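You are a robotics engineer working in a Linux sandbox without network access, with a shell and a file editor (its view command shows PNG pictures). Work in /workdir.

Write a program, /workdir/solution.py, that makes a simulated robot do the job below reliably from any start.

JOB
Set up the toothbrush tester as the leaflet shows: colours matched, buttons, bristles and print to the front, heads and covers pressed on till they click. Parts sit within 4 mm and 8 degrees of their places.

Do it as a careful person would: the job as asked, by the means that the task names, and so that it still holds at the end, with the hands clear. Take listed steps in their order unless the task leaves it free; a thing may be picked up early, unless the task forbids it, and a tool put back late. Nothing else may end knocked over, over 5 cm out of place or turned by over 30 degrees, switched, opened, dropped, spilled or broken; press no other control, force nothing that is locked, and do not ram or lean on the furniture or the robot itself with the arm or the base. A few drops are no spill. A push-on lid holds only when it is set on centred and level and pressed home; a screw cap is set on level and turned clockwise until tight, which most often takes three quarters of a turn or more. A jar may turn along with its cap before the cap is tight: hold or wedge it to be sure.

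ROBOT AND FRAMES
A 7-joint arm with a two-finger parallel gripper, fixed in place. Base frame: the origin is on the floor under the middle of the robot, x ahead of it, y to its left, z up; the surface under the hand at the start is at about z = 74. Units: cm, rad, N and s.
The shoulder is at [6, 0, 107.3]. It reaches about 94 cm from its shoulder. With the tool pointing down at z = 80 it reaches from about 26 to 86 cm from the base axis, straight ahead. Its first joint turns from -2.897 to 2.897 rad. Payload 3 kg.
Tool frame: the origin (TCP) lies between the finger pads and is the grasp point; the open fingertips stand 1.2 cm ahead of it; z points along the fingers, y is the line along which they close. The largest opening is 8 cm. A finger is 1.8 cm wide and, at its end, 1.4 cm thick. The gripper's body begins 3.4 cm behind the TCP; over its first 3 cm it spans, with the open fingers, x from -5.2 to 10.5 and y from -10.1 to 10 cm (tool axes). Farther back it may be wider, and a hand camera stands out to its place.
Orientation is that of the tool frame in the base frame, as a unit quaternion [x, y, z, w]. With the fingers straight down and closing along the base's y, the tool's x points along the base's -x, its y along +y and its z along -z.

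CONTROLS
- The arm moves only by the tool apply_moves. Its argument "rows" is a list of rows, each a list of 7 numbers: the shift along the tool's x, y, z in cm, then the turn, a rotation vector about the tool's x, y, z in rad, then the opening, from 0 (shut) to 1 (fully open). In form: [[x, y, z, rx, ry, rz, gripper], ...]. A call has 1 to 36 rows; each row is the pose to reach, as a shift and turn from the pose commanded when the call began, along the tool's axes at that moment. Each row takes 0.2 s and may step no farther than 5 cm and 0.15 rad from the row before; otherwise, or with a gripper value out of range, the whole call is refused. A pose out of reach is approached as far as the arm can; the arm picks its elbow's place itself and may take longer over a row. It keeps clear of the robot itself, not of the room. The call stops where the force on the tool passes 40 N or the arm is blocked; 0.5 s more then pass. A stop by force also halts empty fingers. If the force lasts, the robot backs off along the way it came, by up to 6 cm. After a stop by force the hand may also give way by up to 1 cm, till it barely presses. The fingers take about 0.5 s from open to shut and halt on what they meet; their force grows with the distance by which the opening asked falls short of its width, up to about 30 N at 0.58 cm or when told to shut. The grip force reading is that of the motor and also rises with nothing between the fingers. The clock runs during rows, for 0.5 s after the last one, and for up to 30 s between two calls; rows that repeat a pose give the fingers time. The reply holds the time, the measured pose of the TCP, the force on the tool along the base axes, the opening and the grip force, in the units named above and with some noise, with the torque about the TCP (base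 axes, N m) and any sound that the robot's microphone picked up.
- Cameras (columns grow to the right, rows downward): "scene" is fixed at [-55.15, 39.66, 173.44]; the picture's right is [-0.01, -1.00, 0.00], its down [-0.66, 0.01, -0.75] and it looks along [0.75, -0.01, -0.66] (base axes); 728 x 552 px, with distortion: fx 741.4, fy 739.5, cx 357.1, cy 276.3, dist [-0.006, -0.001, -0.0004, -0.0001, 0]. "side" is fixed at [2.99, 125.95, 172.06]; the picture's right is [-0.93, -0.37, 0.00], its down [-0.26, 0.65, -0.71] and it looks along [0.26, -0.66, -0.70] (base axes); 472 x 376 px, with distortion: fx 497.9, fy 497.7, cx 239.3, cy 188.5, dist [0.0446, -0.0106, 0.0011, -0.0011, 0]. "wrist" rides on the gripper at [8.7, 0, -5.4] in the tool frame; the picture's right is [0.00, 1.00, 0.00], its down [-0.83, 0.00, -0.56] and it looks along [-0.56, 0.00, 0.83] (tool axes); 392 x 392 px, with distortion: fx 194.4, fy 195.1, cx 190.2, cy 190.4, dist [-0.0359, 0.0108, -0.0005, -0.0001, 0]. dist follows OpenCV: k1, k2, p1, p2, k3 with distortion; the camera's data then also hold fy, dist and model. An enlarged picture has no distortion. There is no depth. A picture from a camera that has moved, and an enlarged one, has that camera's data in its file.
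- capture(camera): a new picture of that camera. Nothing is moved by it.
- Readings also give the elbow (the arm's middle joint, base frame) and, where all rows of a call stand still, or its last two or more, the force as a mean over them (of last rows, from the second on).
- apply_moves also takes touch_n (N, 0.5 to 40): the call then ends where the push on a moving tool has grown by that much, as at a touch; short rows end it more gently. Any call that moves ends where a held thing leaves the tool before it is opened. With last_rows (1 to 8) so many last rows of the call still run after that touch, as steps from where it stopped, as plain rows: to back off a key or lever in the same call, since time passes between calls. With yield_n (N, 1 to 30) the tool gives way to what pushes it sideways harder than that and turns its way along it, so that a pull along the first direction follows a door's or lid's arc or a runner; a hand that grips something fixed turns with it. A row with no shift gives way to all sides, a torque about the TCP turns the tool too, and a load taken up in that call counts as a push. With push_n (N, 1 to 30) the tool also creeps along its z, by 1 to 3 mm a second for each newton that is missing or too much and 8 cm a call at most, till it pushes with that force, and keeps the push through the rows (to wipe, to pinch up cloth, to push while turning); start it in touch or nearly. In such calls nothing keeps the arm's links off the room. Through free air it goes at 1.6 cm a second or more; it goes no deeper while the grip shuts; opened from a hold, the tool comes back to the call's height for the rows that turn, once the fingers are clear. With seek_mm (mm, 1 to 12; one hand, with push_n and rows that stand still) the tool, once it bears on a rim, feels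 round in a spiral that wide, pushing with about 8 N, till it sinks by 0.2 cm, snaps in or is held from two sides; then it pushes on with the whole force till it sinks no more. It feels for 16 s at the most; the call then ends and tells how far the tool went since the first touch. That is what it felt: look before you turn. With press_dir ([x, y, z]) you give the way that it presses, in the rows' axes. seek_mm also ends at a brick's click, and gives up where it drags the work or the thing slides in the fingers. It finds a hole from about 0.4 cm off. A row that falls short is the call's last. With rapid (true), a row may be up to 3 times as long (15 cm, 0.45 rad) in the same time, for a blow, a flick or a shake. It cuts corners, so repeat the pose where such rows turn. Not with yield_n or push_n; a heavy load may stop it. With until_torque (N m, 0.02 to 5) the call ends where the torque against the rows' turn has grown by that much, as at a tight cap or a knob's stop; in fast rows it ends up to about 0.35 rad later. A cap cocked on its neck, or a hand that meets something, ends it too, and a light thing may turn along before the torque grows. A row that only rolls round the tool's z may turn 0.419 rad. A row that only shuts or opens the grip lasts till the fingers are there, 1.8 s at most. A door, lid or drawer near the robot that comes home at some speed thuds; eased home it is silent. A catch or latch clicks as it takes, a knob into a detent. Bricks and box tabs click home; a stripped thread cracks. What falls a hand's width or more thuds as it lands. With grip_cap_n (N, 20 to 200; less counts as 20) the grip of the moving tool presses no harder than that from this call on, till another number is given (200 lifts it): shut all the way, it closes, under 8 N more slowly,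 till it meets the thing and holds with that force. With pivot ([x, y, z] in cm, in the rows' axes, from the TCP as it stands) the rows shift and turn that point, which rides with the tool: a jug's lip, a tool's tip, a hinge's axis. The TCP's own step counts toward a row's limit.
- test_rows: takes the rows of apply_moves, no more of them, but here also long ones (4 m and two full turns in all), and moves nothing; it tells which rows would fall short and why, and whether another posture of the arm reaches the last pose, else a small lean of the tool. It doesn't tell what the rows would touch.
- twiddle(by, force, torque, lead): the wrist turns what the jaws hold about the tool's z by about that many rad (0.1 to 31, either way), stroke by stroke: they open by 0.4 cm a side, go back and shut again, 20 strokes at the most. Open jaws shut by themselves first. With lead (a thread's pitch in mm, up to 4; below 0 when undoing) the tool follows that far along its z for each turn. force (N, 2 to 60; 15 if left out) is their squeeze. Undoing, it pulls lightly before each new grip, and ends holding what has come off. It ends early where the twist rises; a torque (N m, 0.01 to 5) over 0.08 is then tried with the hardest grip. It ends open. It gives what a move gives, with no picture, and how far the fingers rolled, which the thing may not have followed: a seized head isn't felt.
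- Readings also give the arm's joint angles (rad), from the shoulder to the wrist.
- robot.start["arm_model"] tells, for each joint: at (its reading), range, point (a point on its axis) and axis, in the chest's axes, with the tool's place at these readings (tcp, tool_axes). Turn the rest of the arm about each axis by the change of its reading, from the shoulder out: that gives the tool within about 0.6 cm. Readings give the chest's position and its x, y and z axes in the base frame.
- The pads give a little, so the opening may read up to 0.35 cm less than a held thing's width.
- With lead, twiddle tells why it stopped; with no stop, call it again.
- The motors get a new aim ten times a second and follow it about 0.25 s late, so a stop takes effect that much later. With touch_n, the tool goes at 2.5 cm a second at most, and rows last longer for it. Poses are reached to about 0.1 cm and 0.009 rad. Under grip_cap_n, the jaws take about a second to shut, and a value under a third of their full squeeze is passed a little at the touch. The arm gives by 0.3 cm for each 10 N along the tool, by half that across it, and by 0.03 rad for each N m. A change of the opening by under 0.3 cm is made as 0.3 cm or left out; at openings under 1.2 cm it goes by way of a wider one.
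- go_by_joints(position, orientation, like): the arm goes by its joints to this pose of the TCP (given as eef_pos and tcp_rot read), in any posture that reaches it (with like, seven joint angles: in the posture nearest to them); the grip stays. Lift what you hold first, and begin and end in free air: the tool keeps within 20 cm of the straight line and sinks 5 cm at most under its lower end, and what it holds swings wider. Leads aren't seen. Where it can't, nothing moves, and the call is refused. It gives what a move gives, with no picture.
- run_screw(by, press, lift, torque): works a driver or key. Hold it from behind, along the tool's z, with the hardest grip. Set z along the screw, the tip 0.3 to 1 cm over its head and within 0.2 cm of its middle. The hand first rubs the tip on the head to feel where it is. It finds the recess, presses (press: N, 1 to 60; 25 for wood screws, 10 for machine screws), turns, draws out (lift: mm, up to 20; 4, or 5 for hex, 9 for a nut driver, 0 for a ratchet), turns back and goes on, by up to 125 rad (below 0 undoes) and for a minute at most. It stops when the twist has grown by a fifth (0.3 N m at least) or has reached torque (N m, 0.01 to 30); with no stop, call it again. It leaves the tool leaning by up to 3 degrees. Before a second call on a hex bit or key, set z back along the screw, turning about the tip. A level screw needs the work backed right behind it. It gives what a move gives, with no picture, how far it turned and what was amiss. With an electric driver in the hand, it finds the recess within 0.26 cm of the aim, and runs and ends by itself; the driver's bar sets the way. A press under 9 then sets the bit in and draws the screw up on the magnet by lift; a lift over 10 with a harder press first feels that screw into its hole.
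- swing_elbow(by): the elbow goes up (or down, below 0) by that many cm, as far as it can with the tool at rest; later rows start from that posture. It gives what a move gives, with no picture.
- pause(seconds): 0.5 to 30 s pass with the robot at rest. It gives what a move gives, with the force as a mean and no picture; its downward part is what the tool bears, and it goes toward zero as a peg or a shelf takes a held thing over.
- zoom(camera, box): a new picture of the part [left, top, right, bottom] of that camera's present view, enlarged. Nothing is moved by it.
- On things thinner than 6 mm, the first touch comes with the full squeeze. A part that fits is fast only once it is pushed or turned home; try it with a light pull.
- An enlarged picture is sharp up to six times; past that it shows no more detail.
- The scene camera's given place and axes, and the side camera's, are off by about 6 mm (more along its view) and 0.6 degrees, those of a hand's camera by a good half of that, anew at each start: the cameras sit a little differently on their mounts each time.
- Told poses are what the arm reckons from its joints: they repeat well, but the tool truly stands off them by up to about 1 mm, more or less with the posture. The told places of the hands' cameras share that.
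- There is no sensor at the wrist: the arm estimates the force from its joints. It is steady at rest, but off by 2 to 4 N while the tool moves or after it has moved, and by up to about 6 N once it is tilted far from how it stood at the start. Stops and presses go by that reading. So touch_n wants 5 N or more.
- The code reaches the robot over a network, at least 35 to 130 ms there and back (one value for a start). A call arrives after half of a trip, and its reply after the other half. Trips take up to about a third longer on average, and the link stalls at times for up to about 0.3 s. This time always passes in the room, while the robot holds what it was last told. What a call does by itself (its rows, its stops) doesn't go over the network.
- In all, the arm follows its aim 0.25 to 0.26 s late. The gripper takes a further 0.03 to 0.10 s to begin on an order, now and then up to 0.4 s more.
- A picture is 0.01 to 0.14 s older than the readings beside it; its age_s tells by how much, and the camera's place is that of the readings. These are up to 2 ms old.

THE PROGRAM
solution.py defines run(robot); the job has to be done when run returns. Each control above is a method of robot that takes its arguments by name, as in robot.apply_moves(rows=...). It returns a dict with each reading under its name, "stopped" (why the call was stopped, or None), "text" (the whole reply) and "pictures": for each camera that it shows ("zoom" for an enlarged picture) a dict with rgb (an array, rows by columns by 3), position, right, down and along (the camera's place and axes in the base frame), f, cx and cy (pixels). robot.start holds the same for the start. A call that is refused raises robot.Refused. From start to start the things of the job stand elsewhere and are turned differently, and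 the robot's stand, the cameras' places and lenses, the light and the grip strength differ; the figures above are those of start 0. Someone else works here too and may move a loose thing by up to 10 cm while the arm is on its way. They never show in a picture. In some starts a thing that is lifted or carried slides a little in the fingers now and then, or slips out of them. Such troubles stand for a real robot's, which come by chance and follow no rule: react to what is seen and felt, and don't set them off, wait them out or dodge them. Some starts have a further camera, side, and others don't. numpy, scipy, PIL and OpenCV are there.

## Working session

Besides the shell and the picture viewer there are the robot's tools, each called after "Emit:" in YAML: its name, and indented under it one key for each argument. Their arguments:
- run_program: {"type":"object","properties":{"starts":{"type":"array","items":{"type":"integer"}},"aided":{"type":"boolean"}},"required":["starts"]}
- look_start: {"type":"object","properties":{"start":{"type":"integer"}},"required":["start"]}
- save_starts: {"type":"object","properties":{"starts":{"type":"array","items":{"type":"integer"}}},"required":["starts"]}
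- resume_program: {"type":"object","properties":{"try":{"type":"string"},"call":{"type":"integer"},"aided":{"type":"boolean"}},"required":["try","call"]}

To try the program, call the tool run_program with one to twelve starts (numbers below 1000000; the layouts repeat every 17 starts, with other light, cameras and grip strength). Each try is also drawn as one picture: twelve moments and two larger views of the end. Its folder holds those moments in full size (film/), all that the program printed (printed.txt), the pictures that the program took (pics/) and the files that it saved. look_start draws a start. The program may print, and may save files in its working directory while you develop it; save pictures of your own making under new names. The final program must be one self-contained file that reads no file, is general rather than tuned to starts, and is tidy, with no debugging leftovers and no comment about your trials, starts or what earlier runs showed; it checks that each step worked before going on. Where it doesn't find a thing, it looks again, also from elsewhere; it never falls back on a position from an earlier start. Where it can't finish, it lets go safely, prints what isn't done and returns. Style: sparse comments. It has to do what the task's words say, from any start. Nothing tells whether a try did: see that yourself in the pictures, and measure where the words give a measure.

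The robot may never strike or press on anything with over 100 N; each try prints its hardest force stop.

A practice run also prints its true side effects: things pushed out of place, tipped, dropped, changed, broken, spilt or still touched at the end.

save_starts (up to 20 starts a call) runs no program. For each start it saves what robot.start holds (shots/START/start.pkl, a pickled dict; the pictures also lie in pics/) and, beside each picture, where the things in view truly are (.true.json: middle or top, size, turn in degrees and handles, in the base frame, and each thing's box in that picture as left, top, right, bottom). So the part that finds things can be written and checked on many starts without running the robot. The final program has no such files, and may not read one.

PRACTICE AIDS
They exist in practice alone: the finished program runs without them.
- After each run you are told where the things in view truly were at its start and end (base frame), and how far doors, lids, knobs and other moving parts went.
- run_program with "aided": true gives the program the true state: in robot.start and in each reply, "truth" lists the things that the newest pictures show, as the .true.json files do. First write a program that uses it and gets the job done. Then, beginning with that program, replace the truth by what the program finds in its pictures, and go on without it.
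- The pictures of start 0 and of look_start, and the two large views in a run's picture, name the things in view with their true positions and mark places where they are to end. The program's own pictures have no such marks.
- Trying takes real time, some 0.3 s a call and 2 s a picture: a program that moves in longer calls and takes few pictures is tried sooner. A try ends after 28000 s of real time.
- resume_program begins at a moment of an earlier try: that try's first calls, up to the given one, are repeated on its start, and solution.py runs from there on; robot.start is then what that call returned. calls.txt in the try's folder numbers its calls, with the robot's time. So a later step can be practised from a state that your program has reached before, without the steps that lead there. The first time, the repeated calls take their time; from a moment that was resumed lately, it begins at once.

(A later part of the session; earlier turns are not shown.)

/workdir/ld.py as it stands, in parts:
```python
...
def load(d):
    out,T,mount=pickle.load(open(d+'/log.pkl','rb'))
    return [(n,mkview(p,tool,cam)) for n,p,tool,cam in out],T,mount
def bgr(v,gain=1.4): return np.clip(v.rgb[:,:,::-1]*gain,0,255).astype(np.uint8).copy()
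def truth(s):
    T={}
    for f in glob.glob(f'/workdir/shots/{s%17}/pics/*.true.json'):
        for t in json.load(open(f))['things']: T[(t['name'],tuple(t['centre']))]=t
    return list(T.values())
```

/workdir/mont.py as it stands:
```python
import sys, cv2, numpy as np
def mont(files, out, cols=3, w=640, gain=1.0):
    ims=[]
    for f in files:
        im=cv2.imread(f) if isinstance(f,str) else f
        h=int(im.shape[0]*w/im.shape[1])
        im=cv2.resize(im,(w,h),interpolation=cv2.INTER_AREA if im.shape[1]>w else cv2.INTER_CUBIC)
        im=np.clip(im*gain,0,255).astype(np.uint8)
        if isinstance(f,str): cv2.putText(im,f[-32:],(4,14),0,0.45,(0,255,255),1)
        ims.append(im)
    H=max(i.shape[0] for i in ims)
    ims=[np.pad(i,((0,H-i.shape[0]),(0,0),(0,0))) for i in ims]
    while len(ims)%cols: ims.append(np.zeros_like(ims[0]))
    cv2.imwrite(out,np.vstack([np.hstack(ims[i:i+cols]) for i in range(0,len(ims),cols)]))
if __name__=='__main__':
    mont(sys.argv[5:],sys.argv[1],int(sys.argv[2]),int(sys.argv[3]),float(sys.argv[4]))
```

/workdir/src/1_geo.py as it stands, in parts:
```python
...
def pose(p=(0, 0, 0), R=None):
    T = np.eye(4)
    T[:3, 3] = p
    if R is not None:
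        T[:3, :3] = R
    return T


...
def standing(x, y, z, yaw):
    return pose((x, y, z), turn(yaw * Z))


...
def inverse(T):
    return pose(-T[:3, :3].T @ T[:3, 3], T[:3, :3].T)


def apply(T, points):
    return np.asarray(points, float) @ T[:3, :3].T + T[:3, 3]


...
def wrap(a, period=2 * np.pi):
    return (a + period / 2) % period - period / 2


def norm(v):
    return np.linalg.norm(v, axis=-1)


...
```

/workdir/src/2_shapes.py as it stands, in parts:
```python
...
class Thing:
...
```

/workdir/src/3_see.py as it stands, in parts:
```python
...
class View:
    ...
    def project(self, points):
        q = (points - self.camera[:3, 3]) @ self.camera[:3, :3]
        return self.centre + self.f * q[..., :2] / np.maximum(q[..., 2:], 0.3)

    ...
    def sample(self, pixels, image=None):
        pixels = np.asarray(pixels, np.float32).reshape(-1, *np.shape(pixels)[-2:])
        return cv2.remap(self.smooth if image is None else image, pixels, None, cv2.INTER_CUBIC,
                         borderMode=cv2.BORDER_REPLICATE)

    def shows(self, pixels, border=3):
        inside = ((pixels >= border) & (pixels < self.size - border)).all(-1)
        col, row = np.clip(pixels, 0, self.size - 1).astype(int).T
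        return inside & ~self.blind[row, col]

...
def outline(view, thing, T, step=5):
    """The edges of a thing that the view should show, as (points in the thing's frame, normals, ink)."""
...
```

```bash
cd /workdir; cat src/1_geo.py src/2_shapes.py
```

```text
"""Sets up the toothbrush tester as its leaflet shows: cradles, handles, heads, covers, back card.

Lengths are in cm and poses are 4x4 matrices. A thing's origin is the middle of its foot, with z up and its
front towards -y.
"""
from dataclasses import dataclass

import cv2
import numpy as np
from scipy import ndimage, optimize
from scipy.spatial import ConvexHull
from scipy.spatial.transform import Rotation

X, Y, Z = np.eye(3)
TABLE = 74.0
COLOURS = ("teal", "pink", "black")


class Trouble(Exception):
    """A step did not work."""


# ---------------------------------------------------------------- geometry

def pose(p=(0, 0, 0), R=None):
    T = np.eye(4)
    T[:3, 3] = p
    if R is not None:
        T[:3, :3] = R
    return T


def turn(w):
    return cv2.Rodrigues(np.asarray(w, float))[0]


def rotvec(R):
    return Rotation.from_matrix(R[:3, :3]).as_rotvec()


def standing(x, y, z, yaw):
    return pose((x, y, z), turn(yaw * Z))


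def shifted(T, d):
    return pose(T[:3, 3] + d, T[:3, :3])


def inverse(T):
    return pose(-T[:3, :3].T @ T[:3, 3], T[:3, :3].T)


def apply(T, points):
    return np.asarray(points, float) @ T[:3, :3].T + T[:3, 3]


def yaw_of(T):
    return np.arctan2(T[1, 0], T[0, 0])


def wrap(a, period=2 * np.pi):
    return (a + period / 2) % period - period / 2


def norm(v):
    return np.linalg.norm(v, axis=-1)


def unit(v):
    return v / norm(v)


def angle(a, b):
    return np.arccos(np.clip(unit(a) @ unit(b), -1, 1))


def down(yaw, tilt=0.0):
    """Tool axes with the camera's side towards yaw; a positive tilt swings the fingers towards that side."""
    return turn(yaw * Z) @ np.diag([1.0, -1, -1]) @ turn(tilt * Y)


def split_twist(R):
    """Splits tool axes into a swing away from straight down and a yaw."""
    axis = np.cross(-Z, R[:3, 2])
    swing = axis / max(norm(axis), 1e-9) * angle(-Z, R[:3, 2])
    return swing, yaw_of(turn(-swing) @ R[:3, :3])


def box(xs, ys, zs):
    return np.array([[x, y, z] for x in xs for y in ys for z in zs], float)


def slab(a, b, z0, z1):
    return box((-a, a), (-b, b), (z0, z1))


def rounded(a, b, r, z, n=5):
    t = np.linspace(0, np.pi / 2, n)
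    quarter = np.c_[a - r + r * np.cos(t), b - r + r * np.sin(t), np.full(n, z)]
    return np.vstack([quarter * (i, j, 1) for i in (-1, 1) for j in (-1, 1)])


def lathe(*rings):
    t = np.linspace(0, 2 * np.pi, 32, endpoint=False)
    return np.vstack([np.c_[r * np.cos(t), r * np.sin(t), np.full(len(t), z)] for z, r in rings])


def disc(z, *rings):
    """Rings (y, radius) about a level axis that runs from front to back at height z."""
    return lathe(*rings)[:, [0, 2, 1]] + z * Z


# ---------------------------------------------------------------- the things

@dataclass
class Shape:
    solids: list            # convex pieces as (vertices, ink); ink None is the thing's own colour
    marks: tuple = ()       # flat marks as (vertices, ink, outward normal)

    def __post_init__(self):
        self.vertices = np.vstack([v for v, _ in self.solids])
        self.skin = np.vstack([skin(v) for v, _ in self.solids])


def skin(vertices, step=0.9):
    """Points all over the surface of a convex piece."""
    points = []
    for a, b, c in vertices[ConvexHull(vertices).simplices]:
        n = int(max(norm(a - b), norm(b - c), norm(c - a)) / step) + 1
        i, j = np.triu_indices(n + 1)
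        points.append(a + np.outer(j / n, b - a) + np.outer(i / n, c - b))
    points = np.vstack(points)
    points = points[np.argsort(-norm(points - vertices.mean(0)))]
    return points[np.unique(np.round(points / (0.6 * step)), axis=0, return_index=True)[1]]


SHAPES = {
    "plinth": Shape([(slab(12.46, 5.97, 0, 3), None)]),
    "cradle": Shape([(np.vstack([rounded(2.0, 2.4, 0.2, 0.1), rounded(2.0, 2.4, 0.2, 2.1),
                                 rounded(1.9, 2.3, 0.1, 0), rounded(1.9, 2.3, 0.1, 2.2)]), None),
                     (np.vstack([slab(0.5, 0.3, 2.2, 3.1), slab(0.4, 0.2, 3.1, 3.2)]), None)]),
    "handle": Shape([(lathe((0, 1.3), (0.2, 1.35), (6.0, 1.33), (12.2, 1.13), (13.0, 0.75)), None),
                     (lathe((13.0, 0.18), (14.7, 0.18), (14.8, 0.1)), "steel")],
                    [(disc(9.6, (-1.25, 0.53)), "white", -Y)]
                    + [(disc(z, (-1.33, 0.15)), "white", -Y) for z in (5.8, 6.6, 7.4)]),
    "head": Shape([(lathe((0, 0.72), (1.2, 0.72), (1.8, 0.66), (3.5, 0.4)), None),
                   (lathe((3.5, 0.4), (5.9, 0.31)), None),
                   (disc(6.3, (0.3, 0.6), (-0.3, 0.6)), None),
                   (disc(6.3, (-0.3, 0.55), (-0.9, 0.55)), "bristle")],
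                  [(disc(6.3, (-0.92, 0.3)), "sky", -Y)]),
    "cover": Shape([(np.vstack([rounded(0.95, 0.95, 0.35, 0), rounded(0.95, 0.95, 0.35, 1.75),
                                rounded(0.85, 0.85, 0.3, 2.0), rounded(0.65, 0.65, 0.2, 2.1)]), None)]),
    "card": Shape([(slab(10, 0.15, 0, 14), None)]),
    "handle holder": Shape([(slab(9.5, 3, 0, 3.4), None)]),
    "head holder": Shape([(slab(8.5, 2.5, 0, 1.2), None)]),
    "poster holder": Shape([(slab(11.25, 3, 0, 2.6), None)]),
    "leaflet": Shape([(np.array([[x, y, z] for x in (-21, 21) for y, z in ((0, 0), (0.4, 0), (14.1, 26.5), (14.5, 26.3))]),
                       None)]),
}
HAND_BODY = ((-3.3, 3.3), (-10.3, 10.3), (-11.0, -3.4))


def finger_pieces(opening):
    """The fingers' outline in the tool frame."""
    h = opening / 2
    pad = box((-0.95, 0.95), (h - 0.05, h + 1.45), (-1.1, 1.25))
    shank = np.vstack([box((-1.0, 1.0), (h + 0.5, h + 1.6), (-0.2,)), box((-1.3, 1.3), (h + 0.6, h + 2.9), (-3.6,))])
    return [piece * (1, side, 1) for piece in (pad, shank) for side in (-1, 1)]


@dataclass(eq=False)
class Thing:
    kind: str
    ink: str
    T: np.ndarray = None
    sunk: float = 0.0       # height of the foot that a holder hides
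    done: bool = False

    @property
    def shape(self):
        return SHAPES[self.kind]

    @property
    def name(self):
        return f"{self.ink} {self.kind}" if self.ink in COLOURS else self.kind

    def points(self, T=None):
        return apply(self.T if T is None else T, self.shape.vertices)

    def middle(self, T=None):
        points = self.points(T)
        return (points.min(0) + points.max(0)) / 2
```

```bash
cd /workdir; cat src/3_see.py
```

```text
# ---------------------------------------------------------------- pictures

CAMERA = pose((8.67, 0, -5.34), turn(-0.5971 * Y) @ turn(np.pi / 2 * Z))
INKS = {
    "teal": (-1, 0.8, 0.2), "pink": (1, -1, 0), "blue": (-0.5, -0.5, 1), "sky": (-1, 0, 1),
    "black": (-0.33, -0.33, -0.33), "grey": (-0.33, -0.33, -0.33), "white": (0.4, 0.4, 0.2),
}


class View:
    """A picture, with its camera's pose and what of the hand is in the way."""

    def __init__(self, picture, camera, blinds=()):
        self.rgb = np.asarray(picture["rgb"])[..., :3].astype(np.float32)
        self.smooth = cv2.GaussianBlur(self.rgb, (0, 0), 0.9)
        self.f, self.centre = picture["f"], np.array([picture["cx"], picture["cy"]])
        self.camera = camera
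        self.size = np.array(self.rgb.shape[1::-1])
        self.blind = self.draw(blinds, grow=2 + int(self.f / 150))

    def project(self, points):
        q = (points - self.camera[:3, 3]) @ self.camera[:3, :3]
        return self.centre + self.f * q[..., :2] / np.maximum(q[..., 2:], 0.3)

    def on_level(self, pixels, z):
        pixels = np.asarray(pixels, float)
        rays = np.concatenate([(pixels - self.centre) / self.f, np.ones_like(pixels[..., :1])], -1) @ self.camera[:3, :3].T
        return self.camera[:3, 3] + rays * (z - self.camera[2, 3]) / np.minimum(rays[..., 2:], -1e-3)

    def draw(self, pieces, grow=0):
        mask = np.zeros(self.rgb.shape[:2], np.uint8)
        for piece in pieces:
            corners = np.clip(self.project(piece), -1e4, 1e4) * 16
            cv2.fillConvexPoly(mask, cv2.convexHull(corners.astype(np.int32)), 1, shift=4)
        if grow:
            mask = cv2.dilate(mask, cv2.getStructuringElement(cv2.MORPH_ELLIPSE, (2 * grow + 1,) * 2))
        return mask > 0

    def sample(self, pixels, image=None):
        pixels = np.asarray(pixels, np.float32).reshape(-1, *np.shape(pixels)[-2:])
        return cv2.remap(self.smooth if image is None else image, pixels, None, cv2.INTER_CUBIC,
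                         borderMode=cv2.BORDER_REPLICATE)

    def shows(self, pixels, border=3):
        inside = ((pixels >= border) & (pixels < self.size - border)).all(-1)
        col, row = np.clip(pixels, 0, self.size - 1).astype(int).T
        return inside & ~self.blind[row, col]

    def scale(self, point):
        return self.f / ((point - self.camera[:3, 3]) @ self.camera[:3, 2])


def rim(view, vertices, T, step):
    """Points along the outline of a convex piece, their outward normals in the picture, and that outline."""
    pixels = view.project(apply(T, vertices))
    a = cv2.convexHull(pixels.astype(np.float32), returnPoints=False)[:, 0]
    b = np.roll(a, -1)
    run = pixels[b] - pixels[a]
    length = np.maximum(norm(run), 1e-6)
    normals = np.c_[run[:, 1], -run[:, 0]] / length[:, None]
    normals *= np.sign(((pixels[a] - pixels[a].mean(0)) * normals).sum())
    ends = np.cumsum(length)
    n = int(np.clip(ends[-1] / step, 8, 400))
    along = (np.arange(n) + 0.5) * ends[-1] / n
    k = np.searchsorted(ends, along)
    t = 1 - ((ends[k] - along) / length[k])[:, None]
    return vertices[a[k]] * (1 - t) + vertices[b[k]] * t, normals[k], (pixels[a], normals)


def outline(view, thing, T, step=5):
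    """The edges of a thing that the view should show, as (points in the thing's frame, normals, ink)."""
    rims = [rim(view, vertices, T, step) for vertices, _ in thing.shape.solids]
    edges = []
    for i, ((points, normals, _), (_, ink)) in enumerate(zip(rims, thing.shape.solids)):
        pixels = view.project(apply(T, points))
        keep = view.shows(pixels) & (points[:, 2] >= thing.sunk - 1e-6)
        for j, (_, _, (corners, sides)) in enumerate(rims):
            if j != i:
                keep &= ((pixels + 1.5 * normals) @ sides.T - (corners * sides).sum(1)).max(1) > 0.5
        edges.append((points[keep], normals[keep], ink or thing.ink))
    for vertices, ink, normal in thing.shape.marks:
        if angle(T[:3, :3] @ normal, view.camera[:3, 3] - apply(T, vertices.mean(0))) < 1.25:
            points, normals, _ = rim(view, vertices, T, step * 0.6)
            keep = view.shows(view.project(apply(T, points)))
            edges.append((points[keep], normals[keep], ink))
    return [edge for edge in edges if len(edge[0])]


def find_edges(view, pixels, normals, ink, reach):
    """Searches along each normal for the edge of a patch of that ink; gives its offset and how clear it is."""
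    offsets = np.arange(-np.ceil(reach) - 3, np.ceil(reach) + 3.1, 0.5)
    spots = pixels[:, None] + normals[:, None] * offsets[:, None]
    side = 1.3 * normals[:, None, ::-1] * (1, -1)
    profile = (view.sample(spots) + view.sample(spots + side) + view.sample(spots - side)) / 3
    slope = np.gradient(profile, axis=1) * 2
    steep = norm(slope) / np.sqrt(3)
    fall = -slope @ np.array(INKS[ink]) if ink in INKS else steep
    level = profile.mean(2) + 15
    score = np.sqrt(np.maximum(fall, 0) / level) * np.exp(-0.5 * (offsets / (0.8 * reach + 0.5)) ** 2)
    score[:, :6] = score[:, -6:] = 0
    rows = np.arange(len(pixels))[:, None]
    near = score.argmax(1)[:, None].clip(4, len(offsets) - 5) + np.arange(-3, 4)
    best = near[rows, (steep[rows, near] * (fall[rows, near] > 0)).argmax(1)[:, None]]
    a, b, c = (steep[rows, best + k][:, 0] for k in (-1, 0, 1))
    offset = offsets[best[:, 0]] + 0.5 * np.clip(0.5 * (a - c) / np.minimum(a - 2 * b + c, -1e-6), -1, 1)
    clear = np.clip((fall / level)[rows, near].max(1) / 0.012 - 0.5, 0, 1) * (b >= np.maximum(a, c))
    return offset, clear


def matches(view, thing, T, reach):
    """Pairs the thing's outline with edges in the picture: points, normals, found pixels and weights."""
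    found = []
    for points, normals, ink in outline(view, thing, T):
        pixels = view.project(apply(T, points))
        offset, clear = find_edges(view, pixels, normals, ink, reach)
        found.append((points, normals, pixels + normals * offset[:, None], clear))
    if not found:
        return np.zeros((0, 3)), np.zeros((0, 2)), np.zeros((0, 2)), np.zeros(0)
    return tuple(np.concatenate(part) for part in zip(*found))


def fit(views, thing, T, slack, reach, frame=None):
    """Fits the thing's outline to the views, from pose T. slack is how far it may be off along and about the
    axes of frame (its own if None), reach how far its edges may be. Gives the pose and the share of edges met."""
    frame = T if frame is None else frame
    local = inverse(frame) @ T
    prior = 1 / np.append(np.maximum(slack, 1e-5), 0.4) ** 2
    x = np.zeros(7)
    for share in (1, 1, 0.6, 0.35, 0.2, 0.1, 0, 0):
        spans = [max(2.0, share * reach * view.scale(thing.middle(T))) for view in views]
        pairs = [matches(view, thing, T, span) for view, span in zip(views, spans)]
        for _ in range(4):
            H, g, met = np.diag(prior), -prior * x, []
            for view, span, (points, normals, found, clear) in zip(views, spans, pairs):
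                world = apply(T, points)
                pixels = view.project(world)
                miss = ((found - pixels) * normals).sum(1) - x[6]
                depth = (world - view.camera[:3, 3]) @ view.camera[:3, 2]
                pull = np.c_[view.f * normals, -((pixels - view.centre) * normals).sum(1)] / depth[:, None]
                pull = pull @ view.camera[:3, :3].T @ frame[:3, :3]
                J = np.c_[pull, np.cross(apply(inverse(frame), world) - x[:3], pull), np.ones(len(miss))]
                weight = 0.25 * clear / (1 + (miss / (0.35 * span)) ** 2) ** 2 / max(1, 0.2 * span) ** 2
                H += J.T @ (J * weight[:, None])
                g += J.T @ (miss * weight)
                met.append((clear > 0.3) & (abs(miss) < 1.0 + 0.008 * view.scale(thing.middle(T))))
            x += np.linalg.solve(H, g)
            T = frame @ pose(x[:3], turn(x[3:6])) @ local
    met = np.concatenate(met)
    return T, met.sum() / max(len(met), 25)
```

```bash
cd /workdir; cat src/5_arm.py src/6_eye.py col.py ld.py
```

```text
# ---------------------------------------------------------------- the arm

class Arm:
    """Moves the tool, keeps track of where it is and was told to be, and models the arm's reach."""

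    def __init__(self, robot):
        self.robot = robot
        self.sounds = []
        self.read(robot.start)
        self.aim = self.at.copy()
        self.width = min(self.opening, 8.0)
        model = robot.start["arm_model"]
        chest = pose(robot.start["chest position"], np.array(robot.start["chest axes"]).T)
        self.zero, self.limits = np.array(model["at"]), np.array(model["range"])
        self.pivots = apply(chest, model["point"])
        self.axes = np.array([unit(chest[:3, :3] @ axis) for axis in model["axis"]])
        self.tool = chest @ pose(model["tcp"], Rotation.from_matrix(np.array(model["tool_axes"]).T).as_matrix())

    def read(self, reply):
        self.at = pose(reply["eef_pos"], Rotation.from_quat(reply["tcp_rot"]).as_matrix())
        self.joints = np.array(reply["joint angles"])
        self.opening, self.force = reply["opening"], np.array(reply["force"])
        if reply.get("heard"):
            self.sounds.append(str(reply["heard"]))
        return reply.get("stopped")

    def chain(self, q):
        T, pivots, axes = np.eye(4), np.empty((7, 3)), np.empty((7, 3))
        for i in range(7):
            pivots[i], axes[i] = apply(T, self.pivots[i]), T[:3, :3] @ self.axes[i]
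            R = turn(self.axes[i] * (q[i] - self.zero[i]))
            T = T @ pose(self.pivots[i] - R @ self.pivots[i], R)
        return T @ self.tool, pivots, axes

    def bearing(self, T):
        d = T[:3, 3] - self.pivots[0]
        return np.arctan2(d[1], d[0])

    def roll(self, T):
        """About what the last joint reads at this pose."""
        middle = self.limits[6].mean()
        return middle + wrap(self.bearing(T) + np.pi - split_twist(T)[1] - middle)

    def solve(self, T):
        """Joint angles, elbow up, that reach the pose with some room to spare; None if there are none."""
        q = np.array([self.bearing(T), 0.3, 0, 1.9, 0, 0.9, self.roll(T)])
        low, high = self.limits[:, 0] + 0.08, self.limits[:, 1] - 0.08
        low[3] = 0.56
        for _ in range(40):
            tool, pivots, axes = self.chain(q)
            error = np.r_[(T[:3, 3] - tool[:3, 3]) / 40, cv2.Rodrigues(T[:3, :3] @ tool[:3, :3].T)[0][:, 0]]
            if norm(error) < 2e-3:
                return q
            J = np.vstack([np.cross(axes, tool[:3, 3] - pivots).T / 40, axes.T]) * (1, 1, 0.4, 1, 1, 1, 1)
            step = J.T @ np.linalg.solve(J @ J.T + 2e-3 * np.eye(6), error) * (1, 1, 0.4, 1, 1, 1, 1)
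            q = np.clip(q + step / max(1, norm(step) / 0.5), low, high)
        return None

    def line(self, A, B, step=4.0, ease=False):
        """Poses from A to B; the tool turns the way round that the last joint allows."""
        (swing_a, yaw_a), (swing_b, yaw_b) = split_twist(A), split_twist(B)
        spin = wrap(yaw_b - yaw_a)
        if abs(spin) > 0.4:
            allowed = self.bearing(B) - self.bearing(A) - self.roll(B) + self.roll(A)
            spin += 2 * np.pi * np.round((allowed - spin) / (2 * np.pi))
        rows = max(norm(B[:3, 3] - A[:3, 3]) / step, (abs(spin) + norm(swing_b - swing_a)) / 0.13)
        n = max(1, int(np.ceil(rows * (1.3 if ease else 1))))
        ts = np.arange(1, n + 1) / n
        if ease:
            ts = ts - 0.28 * np.sin(2 * np.pi * ts) / (2 * np.pi)
        return [pose(A[:3, 3] + t * (B[:3, 3] - A[:3, 3]),
                     turn(swing_a + t * (swing_b - swing_a)) @ down(yaw_a + t * spin)) for t in ts]

    def follow(self, poses, **options):
        """Runs the tool through the poses; tells whether it got through without a stop."""
        for i in range(0, len(poses), 36):
            steps = [inverse(self.aim) @ T for T in poses[i:i + 36]]
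            turns = [rotvec(step) for step in steps]
            for k in range(1, len(turns)):
                if norm(turns[k] - turns[k - 1]) > 3:
                    turns[k] = turns[k] - 2 * np.pi * unit(turns[k])
            rows = [[*map(float, step[:3, 3]), *map(float, w), self.width / 8] for step, w in zip(steps, turns)]
            stopped = self.read(self.robot.apply_moves(rows=rows, **options))
            self.aim = self.aim @ steps[-1]
            if stopped:
                same_axes = norm(rotvec(inverse(self.at) @ self.aim)) < 0.015 and "measured" not in stopped
                self.aim = pose(self.at[:3, 3], (self.aim if same_axes else self.at)[:3, :3])
                return False
        return True

    def through(self, stations, step=3.6):
        """Free moves along straight lines, to rest at the last station."""
        poses = [self.aim]
        for T in stations:
            poses += self.line(poses[-1], T, step, ease=True)
        arrived = self.follow(poses[1:] + poses[-1:])
        off = inverse(self.at) @ self.aim
        if norm(off[:3, 3]) > 0.35 or norm(rotvec(off)) > 0.02:
            self.aim = self.at.copy()
        off = inverse(self.at) @ stations[-1]
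        return arrived and norm(off[:3, 3]) < 0.8 and norm(rotvec(off)) < 0.04

    def shift(self, d, step=1.0, **options):
        return self.follow(self.line(self.aim, shifted(self.aim, d), step) + [shifted(self.aim, d)], **options)

    def trim(self, T, step=0.8, **options):
        """A short move that takes the measured pose, rather than the commanded one, to T."""
        target = pose(self.aim[:3, 3] + T[:3, 3] - self.at[:3, 3], T[:3, :3] @ self.at[:3, :3].T @ self.aim[:3, :3])
        return self.follow(self.line(self.aim, target, step) + [target], **options)

    def jaws(self, width, rows=3, **options):
        self.width = float(np.clip(width, 0, 8))
        self.follow([self.aim] * rows, **options)


class Eye:
    """The wrist camera."""

    def __init__(self, arm):
        self.arm = arm
        self.mount = CAMERA.copy()
        self.lens = arm.robot.capture(camera="wrist")["pictures"]["wrist"]

    def zoom(self, frame, blinds=()):
        picture = self.arm.robot.zoom(camera="wrist", box=[int(v) for v in frame])["pictures"]["zoom"]
        axes = np.stack([picture["right"], picture["down"], picture["along"]], 1)
        tool = pose(self.arm.at[:3, 3], Rotation.from_matrix(axes @ CAMERA[:3, :3].T).as_matrix())
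        hand = finger_pieces(self.arm.opening) + [box((-3, 2.0), (-10, 10), (-5, -3.4))]
        view = View(picture, tool @ self.mount, [apply(tool, piece) for piece in hand] + list(blinds))
        view.tool = tool
        return view

    def wide(self):
        return self.zoom((0, 0, *self.lens["rgb"].shape[1::-1]))

    def shoot(self, points, margin=0.5, blinds=()):
        """An enlarged picture that just takes in these points."""
        q = apply(inverse(self.arm.at @ self.mount), points)
        depth = np.maximum(q[:, 2:], 1)
        pixels = self.lens["f"] * q[:, :2] / depth + (self.lens["cx"], self.lens["cy"])
        size = np.array(self.lens["rgb"].shape[1::-1])
        low, high = np.clip(pixels.min(0), 0, size), np.clip(pixels.max(0), 0, size)
        half = np.clip((high - low).max() / 2 + 3 + margin * self.lens["f"] / depth.mean(), size.max() / 12, size.min() / 2)
        middle = np.clip((low + high) / 2, half, size - half)
        return self.zoom((*(middle - half), *(middle + half)), blinds)

    def station(self, target, yaw, elevation, distance):
        """The tool pose from which the camera sees the target a little above the fingers."""
        R = down(yaw, elevation - 1.13)
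        sight = np.array([np.cos(yaw) * np.cos(elevation), np.sin(yaw) * np.cos(elevation), np.sin(elevation)])
        return pose(target + distance * sight - R @ CAMERA[:3, 3], R)

    def calibrate(self, views, plinth):
        """Finds how the camera really sits on the hand, and the plinth's pose, from views of the plinth's top."""
        start = plinth.T

        def place(x):
            for view in views:
                view.camera = view.tool @ CAMERA @ pose(x[:3], turn(x[3:6]))
            return start @ standing(*x[6:10])

        def misses(x):
            T = place(x)
            edges = [(((found - view.project(apply(T, points))) * normals).sum(1) - x[10]) * clear * (points[:, 2] > 2.99)
                     for view, (points, normals, found, clear) in zip(views, pairs)]
            return np.concatenate(edges + [x[:3] / 0.5, x[3:6] / 0.01, x[10:] / 0.3])

        x = np.zeros(11)
        for reach in (20, 14, 9, 5, 3, 2):
            pairs = [matches(view, plinth, place(x), reach) for view in views]
            result = optimize.least_squares(misses, x, loss="cauchy", f_scale=reach / 4,
                                            x_scale=[1] * 3 + [0.03] * 3 + [1] * 3 + [0.05, 10])
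            x = result.x
        plinth.T = place(x)
        self.mount = CAMERA @ pose(x[:3], turn(x[3:6]))
        return np.median(abs(result.fun[result.fun != 0]))

import sys, pickle, traceback
def run(robot):
    sys.stdout=open('out.txt','w',buffering=1); np.set_printoptions(precision=3,suppress=True,linewidth=200)
    TR={}
    z0=robot.zoom
    def zoom(**k):
        r=z0(**k)
        for t in r.get('truth',[]): TR[(t['name'],tuple(t['centre']))]=t
        return r
    robot.zoom=zoom
    arm=Arm(robot); eye=Eye(arm); log=[]
    t=None
    for k,p in robot.start['pictures'].items():
        pass
    for _ in range(1):
        arm.through([shifted(arm.at,Z*max(0,112-arm.at[2,3]))])
    c=robot.start['pictures']['scene']; v=View(c,pose(c['position'],np.stack([c['right'],c['down'],c['along']],1)))
    s=v.smooth; m=((s[...,2]-s[...,0])/(s.sum(2)+20)>0.18)&((s[...,2]-s[...,1])/(s.sum(2)+20)>0.13)
    n,lab,st,cen=cv2.connectedComponentsWithStats(m.astype(np.uint8)); k=1+st[1:,4].argmax(); P=v.on_level(cen[k],76.5); print(P)
    b=np.arctan2(P[1],P[0]-6)
    print(arm.through([eye.station(P,b+np.pi,1.35,38)])); v=eye.wide(); log.append(('first',v))
    s=v.smooth; m=((s[...,2]-s[...,0])/(s.sum(2)+20)>0.15)&((s[...,2]-s[...,1])/(s.sum(2)+20)>0.11)
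    n,lab,st,cen=cv2.connectedComponentsWithStats(m.astype(np.uint8)); k=1+st[1:,4].argmax()
    pts=v.on_level(np.argwhere(lab==k)[:,::-1],77)[:,:2]; (cx,cy),(w,h),a=cv2.minAreaRect(pts.astype(np.float32)); a=np.radians(a+(90 if w<h else 0)); a=b-np.pi/2+wrap(a-b+np.pi/2,np.pi); print(cx,cy,w,h,a)
    pl=Thing('plinth','blue',standing(cx,cy,74,a)); top=apply(pl.T,3*Z); views=[]
    for az,el,d in [(0,1.5,27),(-1.5,1.35,30),(1.4,1.35,30),(0.8,1.0,29),(0,0.85,28),(-.7,1.1,36)]:
        print(arm.through([eye.station(top,a-np.pi/2+az,el,d)]),arm.joints,arm.solve(arm.at),arm.at[:3,3]); views.append(eye.shoot(pl.points(),1.0)); log.append(('cal',views[-1]))
    print('cal',eye.calibrate(views,pl),eye.mount[:3,3]-CAMERA[:3,3],np.degrees(rotvec(inverse(CAMERA)@eye.mount)),pl.T[:3,3],np.degrees(yaw_of(pl.T)))
    log.append(('fingers',eye.zoom((60,200,330,392))))
    for u in (-34,-12,10,30):
        print(arm.through([eye.station(apply(pl.T,(u,0,0)),a-np.pi/2,1.33,42)]),arm.joints,arm.solve(arm.at)); log.append(('survey',eye.wide()))
    log.append(('leaf',None)); arm.through([eye.station(apply(pl.T,(0,22,6)),a-np.pi/2,1.0,48)]); log[-1]=('leaf',eye.wide())
    out=[(n,dict(rgb=v.rgb.astype(np.uint8),f=v.f,cx=v.centre[0],cy=v.centre[1]),v.tool,v.tool@eye.mount) for n,v in log]
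    pickle.dump((out,pl.T,eye.mount),open('log.pkl','wb')); pickle.dump(list(TR.values()),open('truth.pkl','wb')); sys.stdout.close(); sys.stdout=sys.__stdout__
import glob, pickle, json
exec(''.join(open(f).read() for f in sorted(glob.glob('/workdir/src/[1-8]*.py'))))
from mont import mont
np.set_printoptions(precision=3,suppress=True,linewidth=200)
def mkview(p,tool,cam,opening=8):
    v=View(p,cam,[apply(tool,q) for q in finger_pieces(opening)+[box((-3, 2.0), (-10, 10), (-5, -3.4))]]); v.tool=tool; return v
def load(d):
    out,T,mount=pickle.load(open(d+'/log.pkl','rb'))
    return [(n,mkview(p,tool,cam)) for n,p,tool,cam in out],T,mount
def bgr(v,gain=1.4): return np.clip(v.rgb[:,:,::-1]*gain,0,255).astype(np.uint8).copy()
def truth(s):
    T={}
    for f in glob.glob(f'/workdir/shots/{s%17}/pics/*.true.json'):
        for t in json.load(open(f))['things']: T[(t['name'],tuple(t['centre']))]=t
    return list(T.values())
```

```bash
cd /workdir; cat mont.py; cat > t.py <<'E'
from ld import *
L,T,m=load('runs/010_start3')
ims=[bgr(v,1.0) for n,v in L if n in('first','survey','leaf')]
mont(ims,3,'v/a.png') if False else None
cv2.imwrite('v/a.png',np.vstack([np.hstack(ims[:3]),np.hstack(ims[3:])]))
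for t in truth(3): print(t)
E
python t.py | cut -c1-220; ls runs runs/010_start3
```

```text
import sys, cv2, numpy as np
def mont(files, out, cols=3, w=640, gain=1.0):
    ims=[]
    for f in files:
        im=cv2.imread(f) if isinstance(f,str) else f
        h=int(im.shape[0]*w/im.shape[1])
        im=cv2.resize(im,(w,h),interpolation=cv2.INTER_AREA if im.shape[1]>w else cv2.INTER_CUBIC)
        im=np.clip(im*gain,0,255).astype(np.uint8)
        if isinstance(f,str): cv2.putText(im,f[-32:],(4,14),0,0.45,(0,255,255),1)
        ims.append(im)
    H=max(i.shape[0] for i in ims)
    ims=[np.pad(i,((0,H-i.shape[0]),(0,0),(0,0))) for i in ims]
    while len(ims)%cols: ims.append(np.zeros_like(ims[0]))
    cv2.imwrite(out,np.vstack([np.hstack(ims[i:i+cols]) for i in range(0,len(ims),cols)]))
if __name__=='__main__':
    mont(sys.argv[5:],sys.argv[1],int(sys.argv[2]),int(sys.argv[3]),float(sys.argv[4]))
{'name': 'brush cradle', 'centre': [21.1, 67.0, 75.6], 'size': [4.0, 4.8, 3.2], 'yaw': -18.0, 'tilt': 0, 'foot_top_z': [74.0, 77.2], 'box': [175, 389, 217, 425]}
{'name': 'teal toothbrush handle', 'centre': [10.1, 61.7, 82.0], 'size': [2.7, 2.7, 14.8], 'yaw': -31.0, 'tilt': 0, 'foot_top_z': [74.6, 89.4], 'box': [234, 396, 267, 467]}
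{'name': 'brush cradle', 'centre': [12.5, 36.1, 75.6], 'size': [4.0, 4.8, 3.2], 'yaw': 62.0, 'tilt': 0, 'foot_top_z': [74.0, 77.2], 'box': [420, 366, 452, 406]}
{'name': 'pink toothbrush handle', 'centre': [15.4, 58.6, 82.0], 'size': [2.7, 2.7, 14.8], 'yaw': -31.0, 'tilt': 0, 'foot_top_z': [74.6, 89.4], 'box': [250, 352, 280, 422]}
{'name': 'brush cradle', 'centre': [41.9, 49.3, 75.6], 'size': [4.0, 4.8, 3.2], 'yaw': 150.0, 'tilt': 0, 'foot_top_z': [74.0, 77.2], 'box': [262, 255, 297, 284]}
{'name': 'black toothbrush handle', 'centre': [4.8, 64.9, 82.0], 'size': [2.7, 2.7, 14.8], 'yaw': -31.0, 'tilt': 0, 'foot_top_z': [74.6, 89.4], 'box': [217, 447, 253, 517]}
{'name': 'back card', 'centre': [58.1, 28.9, 81.4], 'size': [20.0, 0.3, 14.0], 'yaw': -18.0, 'tilt': 0, 'foot_top_z': [74.4, 88.4], 'box': [357, 88, 366, 211]}
{'name': 'teal brush head', 'centre': [54.8, 13.8, 78.7], 'size': [1.4, 1.6, 6.9], 'yaw': -46.0, 'tilt': 0, 'foot_top_z': [75.2, 82.1], 'box': [439, 141, 452, 175]}
{'name': 'teal head cover', 'centre': [40.8, 10.8, 75.0], 'size': [1.9, 1.9, 2.1], 'yaw': 145.0, 'tilt': 0, 'foot_top_z': [74.0, 76.1], 'box': [489, 208, 502, 224]}
{'name': 'pink brush head', 'centre': [47.1, 21.8, 78.7], 'size': [1.4, 1.6, 6.9], 'yaw': -46.0, 'tilt': 0, 'foot_top_z': [75.2, 82.1], 'box': [418, 174, 430, 211]}
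{'name': 'pink head cover', 'centre': [44.5, 4.1, 75.0], 'size': [1.9, 1.9, 2.1], 'yaw': -24.0, 'tilt': 0, 'foot_top_z': [74.0, 76.1], 'box': [512, 187, 524, 202]}
{'name': 'black brush head', 'centre': [50.9, 17.8, 78.7], 'size': [1.4, 1.6, 6.9], 'yaw': -46.0, 'tilt': 0, 'foot_top_z': [75.2, 82.1], 'box': [429, 157, 442, 192]}
{'name': 'black head cover', 'centre': [40.0, 17.6, 75.0], 'size': [1.9, 1.9, 2.1], 'yaw': -65.0, 'tilt': 0, 'foot_top_z': [74.0, 76.1], 'box': [455, 220, 470, 237]}
{'name': 'head holder', 'centre': [51.0, 17.9, 75.3], 'size': [17.0, 5.0, 2.6], 'yaw': -46.0, 'tilt': 0, 'foot_top_z': [74.0, 76.6], 'box': [402, 165, 461, 227]}
{'name': 'poster holder', 'centre': [58.1, 28.9, 75.3], 'size': [22.5, 6.0, 2.6], 'yaw': -18.0, 'tilt': 0, 'foot_top_z': [74.0, 76.6], 'box': [342, 140, 383, 228]}
{'name': 'tester plinth', 'centre': [32.9, 40.0, 75.5], 'size': [25.0, 12.0, 3.0], 'yaw': -45.0, 'tilt': 0, 'foot_top_z': [74.0, 77.0], 'box': [281, 224, 420, 367]}
runs:
002_start0
003_start0
004_start0
005_start0
006_start0
007_start0
008_start0
009_start8
010_start1
010_start11
010_start12
010_start13
010_start14
010_start3
010_start6
010_start9

runs/010_start3:
calls.txt
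film
film.png
log.pkl
out.txt
pics
printed.txt
solution.py
truth.pkl
```

View /workdir/v/a.png

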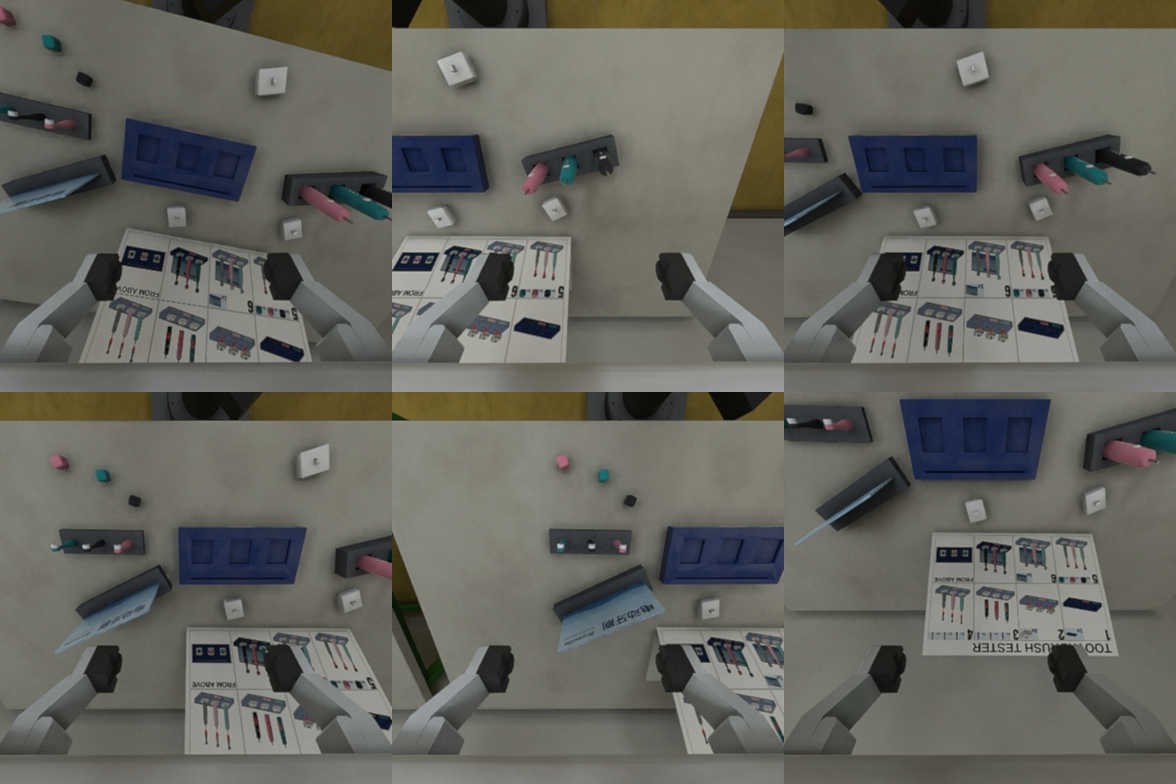

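View /workdir/start0/pics/000_scene.png

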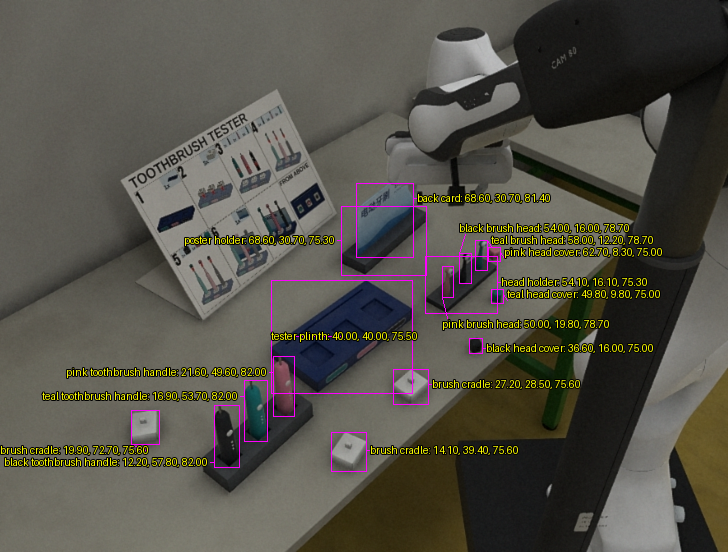

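```bash
cd /workdir; cat > t.py <<'E'
from ld import *
ims=[]
for d in ['009_start8']+[f'010_start{s}' for s in (1,3,6,9,11,12,13,14)]:
    L,T,m=load('runs/'+d)
    ims.append([bgr(v,1.0) for n,v in L if n=='survey'][2])
mont(ims,'v/a.png',3,392)
for s in range(17):
    tr=truth(s); P=[t for t in tr if 'plinth' in t['name']][0]; T=standing(*P['centre'][:2],74,np.radians(P['yaw']))
    o=[]
    for t in sorted(tr,key=lambda t:t['name'].split()[-1]):
        if t is P or ('handle' in t['name'] and 'teal' not in t['name']) or ('brush head' in t['name'] and 'black' not in t['name']) or 'holder' in t['name']: continue
        q=apply(inverse(T),t['centre']); o.append(f"{t['name'].split()[-1][:4]}({q[0]:.0f},{q[1]:.0f},{np.degrees(wrap(np.radians(t['yaw']-P['yaw']))):.0f})")
    print(s,P['centre'][:2],P['yaw'],' '.join(o))
E
python t.py
```

```text
0 [40.0, 40.0] -45.0 card(27,14,6) cove(28,-14,118) cove(38,-6,-15) cove(15,-19,-27) crad(-37,9,145) crad(-1,-17,-90) crad(-18,-19,-75) hand(-26,-7,4) head(27,-7,1)Traceback (most recent call last):
  File "/workdir/t.py", line 8, in <module>
    tr=truth(s); P=[t for t in tr if 'plinth' in t['name']][0]; T=standing(*P['centre'][:2],74,np.radians(P['yaw']))
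                   ~~~~~~~~~~~~~~~~~~~~~~~~~~~~~~~~~~~~~~~~^^^
IndexError: list index out of range
```

View /workdir/v/a.png

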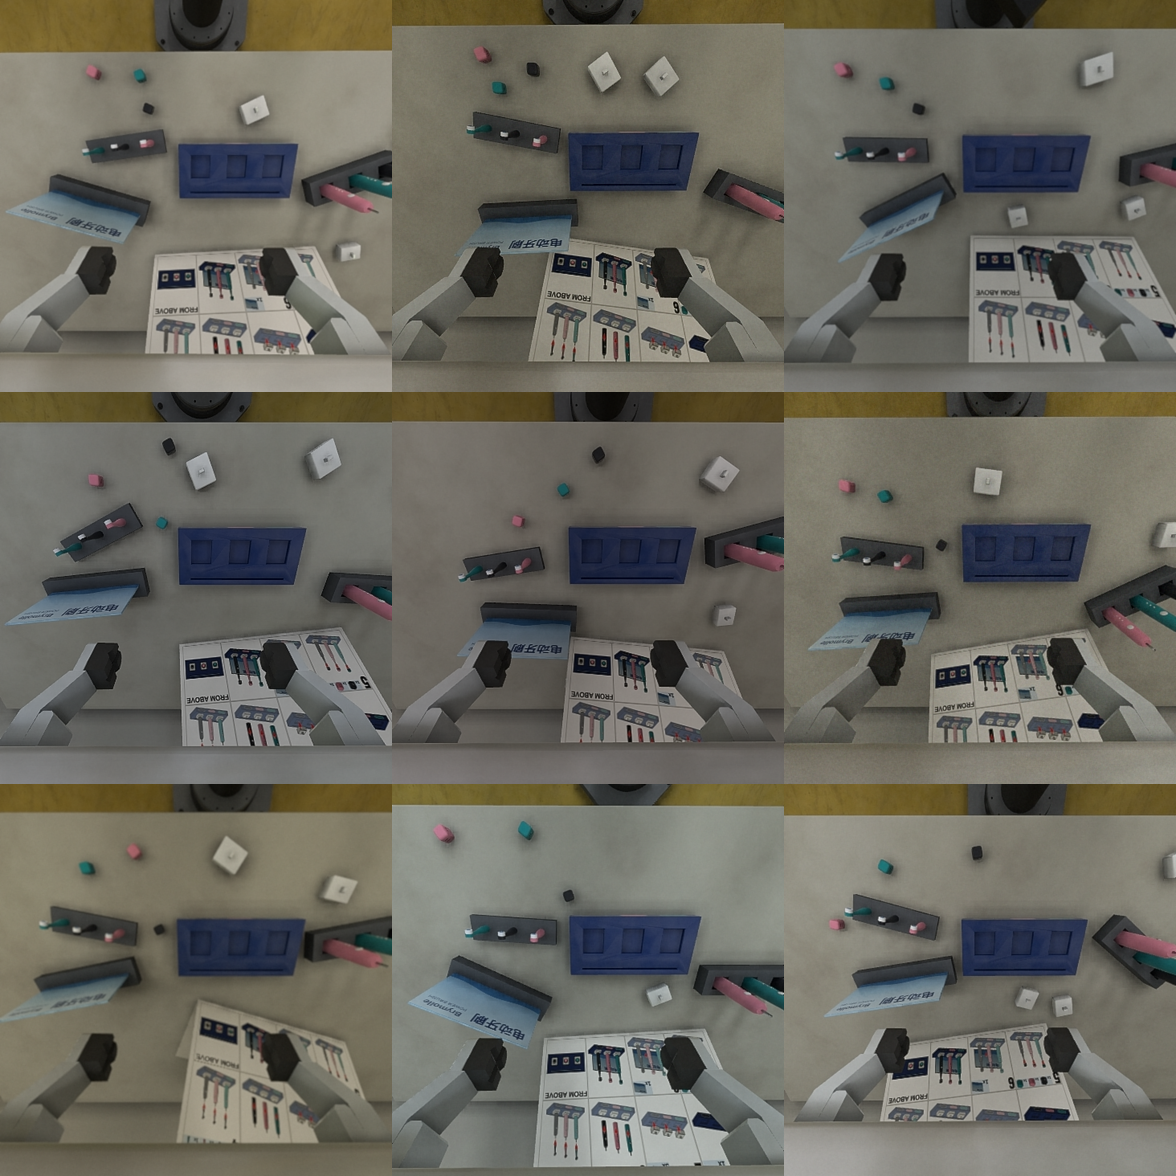

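```bash
cd /workdir; ls shots/1 shots/1/pics; python - <<'E'
import json,glob,pickle
for f in glob.glob('shots/1/pics/*.true.json'):
    d=json.load(open(f)); print(f,d.keys(),[t['name'] for t in d['things']])
print(set(t['name'] for t in pickle.load(open('runs/010_start1/truth.pkl','rb'))))
E
```

```text
shots/1:
pics
start.pkl

shots/1/pics:
000_scene.json
000_scene.png
000_scene.true.json
000_side.json
000_side.png
000_side.true.json
000_wrist.json
000_wrist.png
000_wrist.true.json
shots/1/pics/000_wrist.true.json dict_keys(['time_s', 'things']) ['brush cradle', 'teal toothbrush handle', 'brush cradle', 'pink toothbrush handle', 'brush cradle', 'black toothbrush handle', 'back card', 'teal brush head', 'teal head cover', 'pink brush head', 'pink head cover', 'black brush head', 'black head cover', 'head holder']
shots/1/pics/000_side.true.json dict_keys(['time_s', 'things']) ['brush cradle', 'teal toothbrush handle', 'brush cradle', 'pink toothbrush handle', 'brush cradle', 'black toothbrush handle', 'back card', 'teal brush head', 'teal head cover', 'pink brush head', 'pink head cover', 'black brush head', 'black head cover', 'head holder']
shots/1/pics/000_scene.true.json dict_keys(['time_s', 'things']) ['brush cradle', 'teal toothbrush handle', 'brush cradle', 'pink toothbrush handle', 'brush cradle', 'black toothbrush handle', 'back card', 'teal brush head', 'teal head cover', 'pink brush head', 'pink head cover', 'black brush head', 'black head cover', 'head holder']
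{'back card', 'pink brush head', 'leaflet', 'brush cradle', 'head holder', 'teal toothbrush handle', 'black toothbrush handle', 'black brush head', 'poster holder', 'teal head cover', 'teal brush head', 'handle holder', 'pink toothbrush handle', 'tester plinth', 'black head cover', 'pink head cover'}
```

```bash
cd /workdir; cat >> ld.py <<'E'

import os
KIND={'brush cradle':('cradle','white'),'back card':('card','sky'),'tester plinth':('plinth','blue'),'leaflet':('leaflet','white')}
def tthings(tr):
    out=[]
    for t in tr:
        n=t['name']; w=n.split()
        kind,ink=KIND.get(n) or ((n,'grey') if 'holder' in n else (w[-1],w[0]))
        T=standing(*t['centre'][:2],t['foot_top_z'][0],np.radians(t['yaw']))
        if kind=='head': T=T@pose((0,0.09,0))
        if kind=='leaflet': T=T@pose((0,-9.65,0))
        if not any(o.kind==kind and o.ink==ink and norm(o.T[:3,3]-T[:3,3])<0.5 for o in out): out.append(Thing(kind,ink,T))
    return out
def runtruth(d):
    s=int(d.split('start')[-1]); tr=truth(s)
    if os.path.exists(d+'/truth.pkl'): tr=pickle.load(open(d+'/truth.pkl','rb'))+tr
    return tthings(tr)
RUNS=['runs/009_start8']+[f'runs/010_start{s}' for s in (1,3,6,9,11,12,13,14)]
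def overlay(im,v,th,T=None,col=(0,255,255),k=1):
    T=th.T if T is None else T
    for p,n,ink in outline(v,th,T,step=3):
        for q in v.project(apply(T,p)): cv2.circle(im,(int((q[0]+.5)*k),int((q[1]+.5)*k)),0,col,-1)
E
cat > t.py <<'E'
from ld import *
from collections import defaultdict
S=defaultdict(list)
for d in RUNS:
    L,T,m=load(d); th=runtruth(d)
    for n,v in L:
        if n not in('first','survey','leaf'): continue
        s=v.smooth; g=np.mgrid[-40:41:2,-20:21:2].reshape(2,-1).T; px=v.project(apply(T,np.c_[g,np.zeros(len(g))])); px=px[v.shows(px)]
        tab=np.median(v.sample(px)[0],0); ref2=np.median(s[~v.blind],0)
        S['tab'].append(tab/100); S['ref2'].append(ref2/tab)
        for t in th:
            pts={'cradle':[(1.2,1.2,2.2),(-1.2,-1.2,2.2)],'cover':[(0,0,1.5)],'handle':[(0,0,11),(0,0,5)],'head':[(0,0,1.5),(0,0,3.5)],'card':[(-5,0,6),(5,0,6),(0,0,13)],'plinth':[(4,0,3),(0,-5,3)],'handle holder':[(3,-2.3,3.4)],'head holder':[(3,-1.5,1.2)],'poster holder':[(0,-2,2.6)]}.get(t.kind)
            if pts is None: continue
            px=v.project(apply(t.T,pts)); px=px[v.shows(px)]
            if len(px): S[t.name]+=list(v.sample(px)[0]/tab)
for k,a in sorted(S.items()):
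    a=np.array(a); l=np.log(a+.03); f=np.c_[a.mean(1),l[:,0]-l[:,1],l[:,2]-l[:,1]]
    print(f'{k:14}',len(a),*[np.percentile(f[:,i],[5,25,50,75,95]).round(2) for i in range(3)])
E
python t.py
```

```text
black cover    38 [0.27 0.29 0.3  0.32 0.37] [-0.06 -0.05 -0.04 -0.03 -0.  ] [0.09 0.12 0.13 0.15 0.17]
black handle   61 [0.17 0.21 0.27 0.3  0.37] [-0.38 -0.08 -0.06 -0.04 -0.02] [0.07 0.1  0.11 0.12 0.15]
black head     77 [0.15 0.19 0.22 0.26 1.65] [-0.07 -0.04 -0.03 -0.01  0.02] [0.07 0.09 0.11 0.13 0.16]
card           106 [0.92 1.01 1.07 1.17 1.34] [-0.22 -0.21 -0.2  -0.15 -0.1 ] [0.12 0.15 0.18 0.19 0.21]
cradle         205 [1.33 1.45 1.54 1.61 1.74] [-0.03 -0.02 -0.02 -0.02 -0.  ] [0.04 0.06 0.06 0.07 0.08]
handle holder  40 [0.48 0.51 0.53 0.55 1.06] [-0.06 -0.05 -0.04 -0.04  0.42] [0.1  0.1  0.12 0.12 0.19]
head holder    34 [0.53 0.55 0.57 0.62 0.82] [-0.07 -0.06 -0.05 -0.04 -0.02] [0.09 0.11 0.12 0.13 0.14]
pink cover     27 [1.12 1.2  1.25 1.29 1.35] [0.44 0.45 0.46 0.47 0.48] [0.21 0.21 0.22 0.22 0.23]
pink handle    89 [0.78 0.87 0.97 1.03 1.14] [0.42 0.45 0.46 0.47 0.48] [0.18 0.19 0.21 0.21 0.23]
pink head      86 [0.7  0.74 0.77 0.82 1.14] [0.16 0.41 0.44 0.47 0.48] [0.12 0.17 0.19 0.2  0.21]
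plinth         105 [0.45 0.47 0.5  0.55 0.63] [-0.36 -0.32 -0.29 -0.21 -0.13] [0.43 0.52 0.6  0.63 0.66]
poster holder  43 [0.4  0.43 0.47 0.49 0.54] [-0.11 -0.09 -0.08 -0.07 -0.06] [0.12 0.14 0.15 0.16 0.18]
ref2           54 [1.   1.03 1.04 1.06 1.09] [-0.01  0.    0.01  0.01  0.02] [-0.02 -0.01 -0.    0.    0.01]
tab            54 [0.79 0.91 1.   1.1  1.19] [-0.04  0.01  0.02  0.03  0.05] [-0.17 -0.12 -0.09 -0.06 -0.05]
teal cover     31 [0.68 0.72 0.74 0.78 0.83] [-1.38 -1.31 -1.26 -1.24 -1.14] [0.09 0.1  0.1  0.11 0.12]
teal handle    80 [0.43 0.5  0.6  0.66 0.72] [-1.25 -1.19 -1.13 -1.06 -0.58] [0.08 0.09 0.1  0.11 0.13]
teal head      58 [0.4  0.44 0.5  0.9  1.61] [-1.27 -1.13 -0.88 -0.34 -0.07] [0.06 0.08 0.09 0.1  0.11]
```

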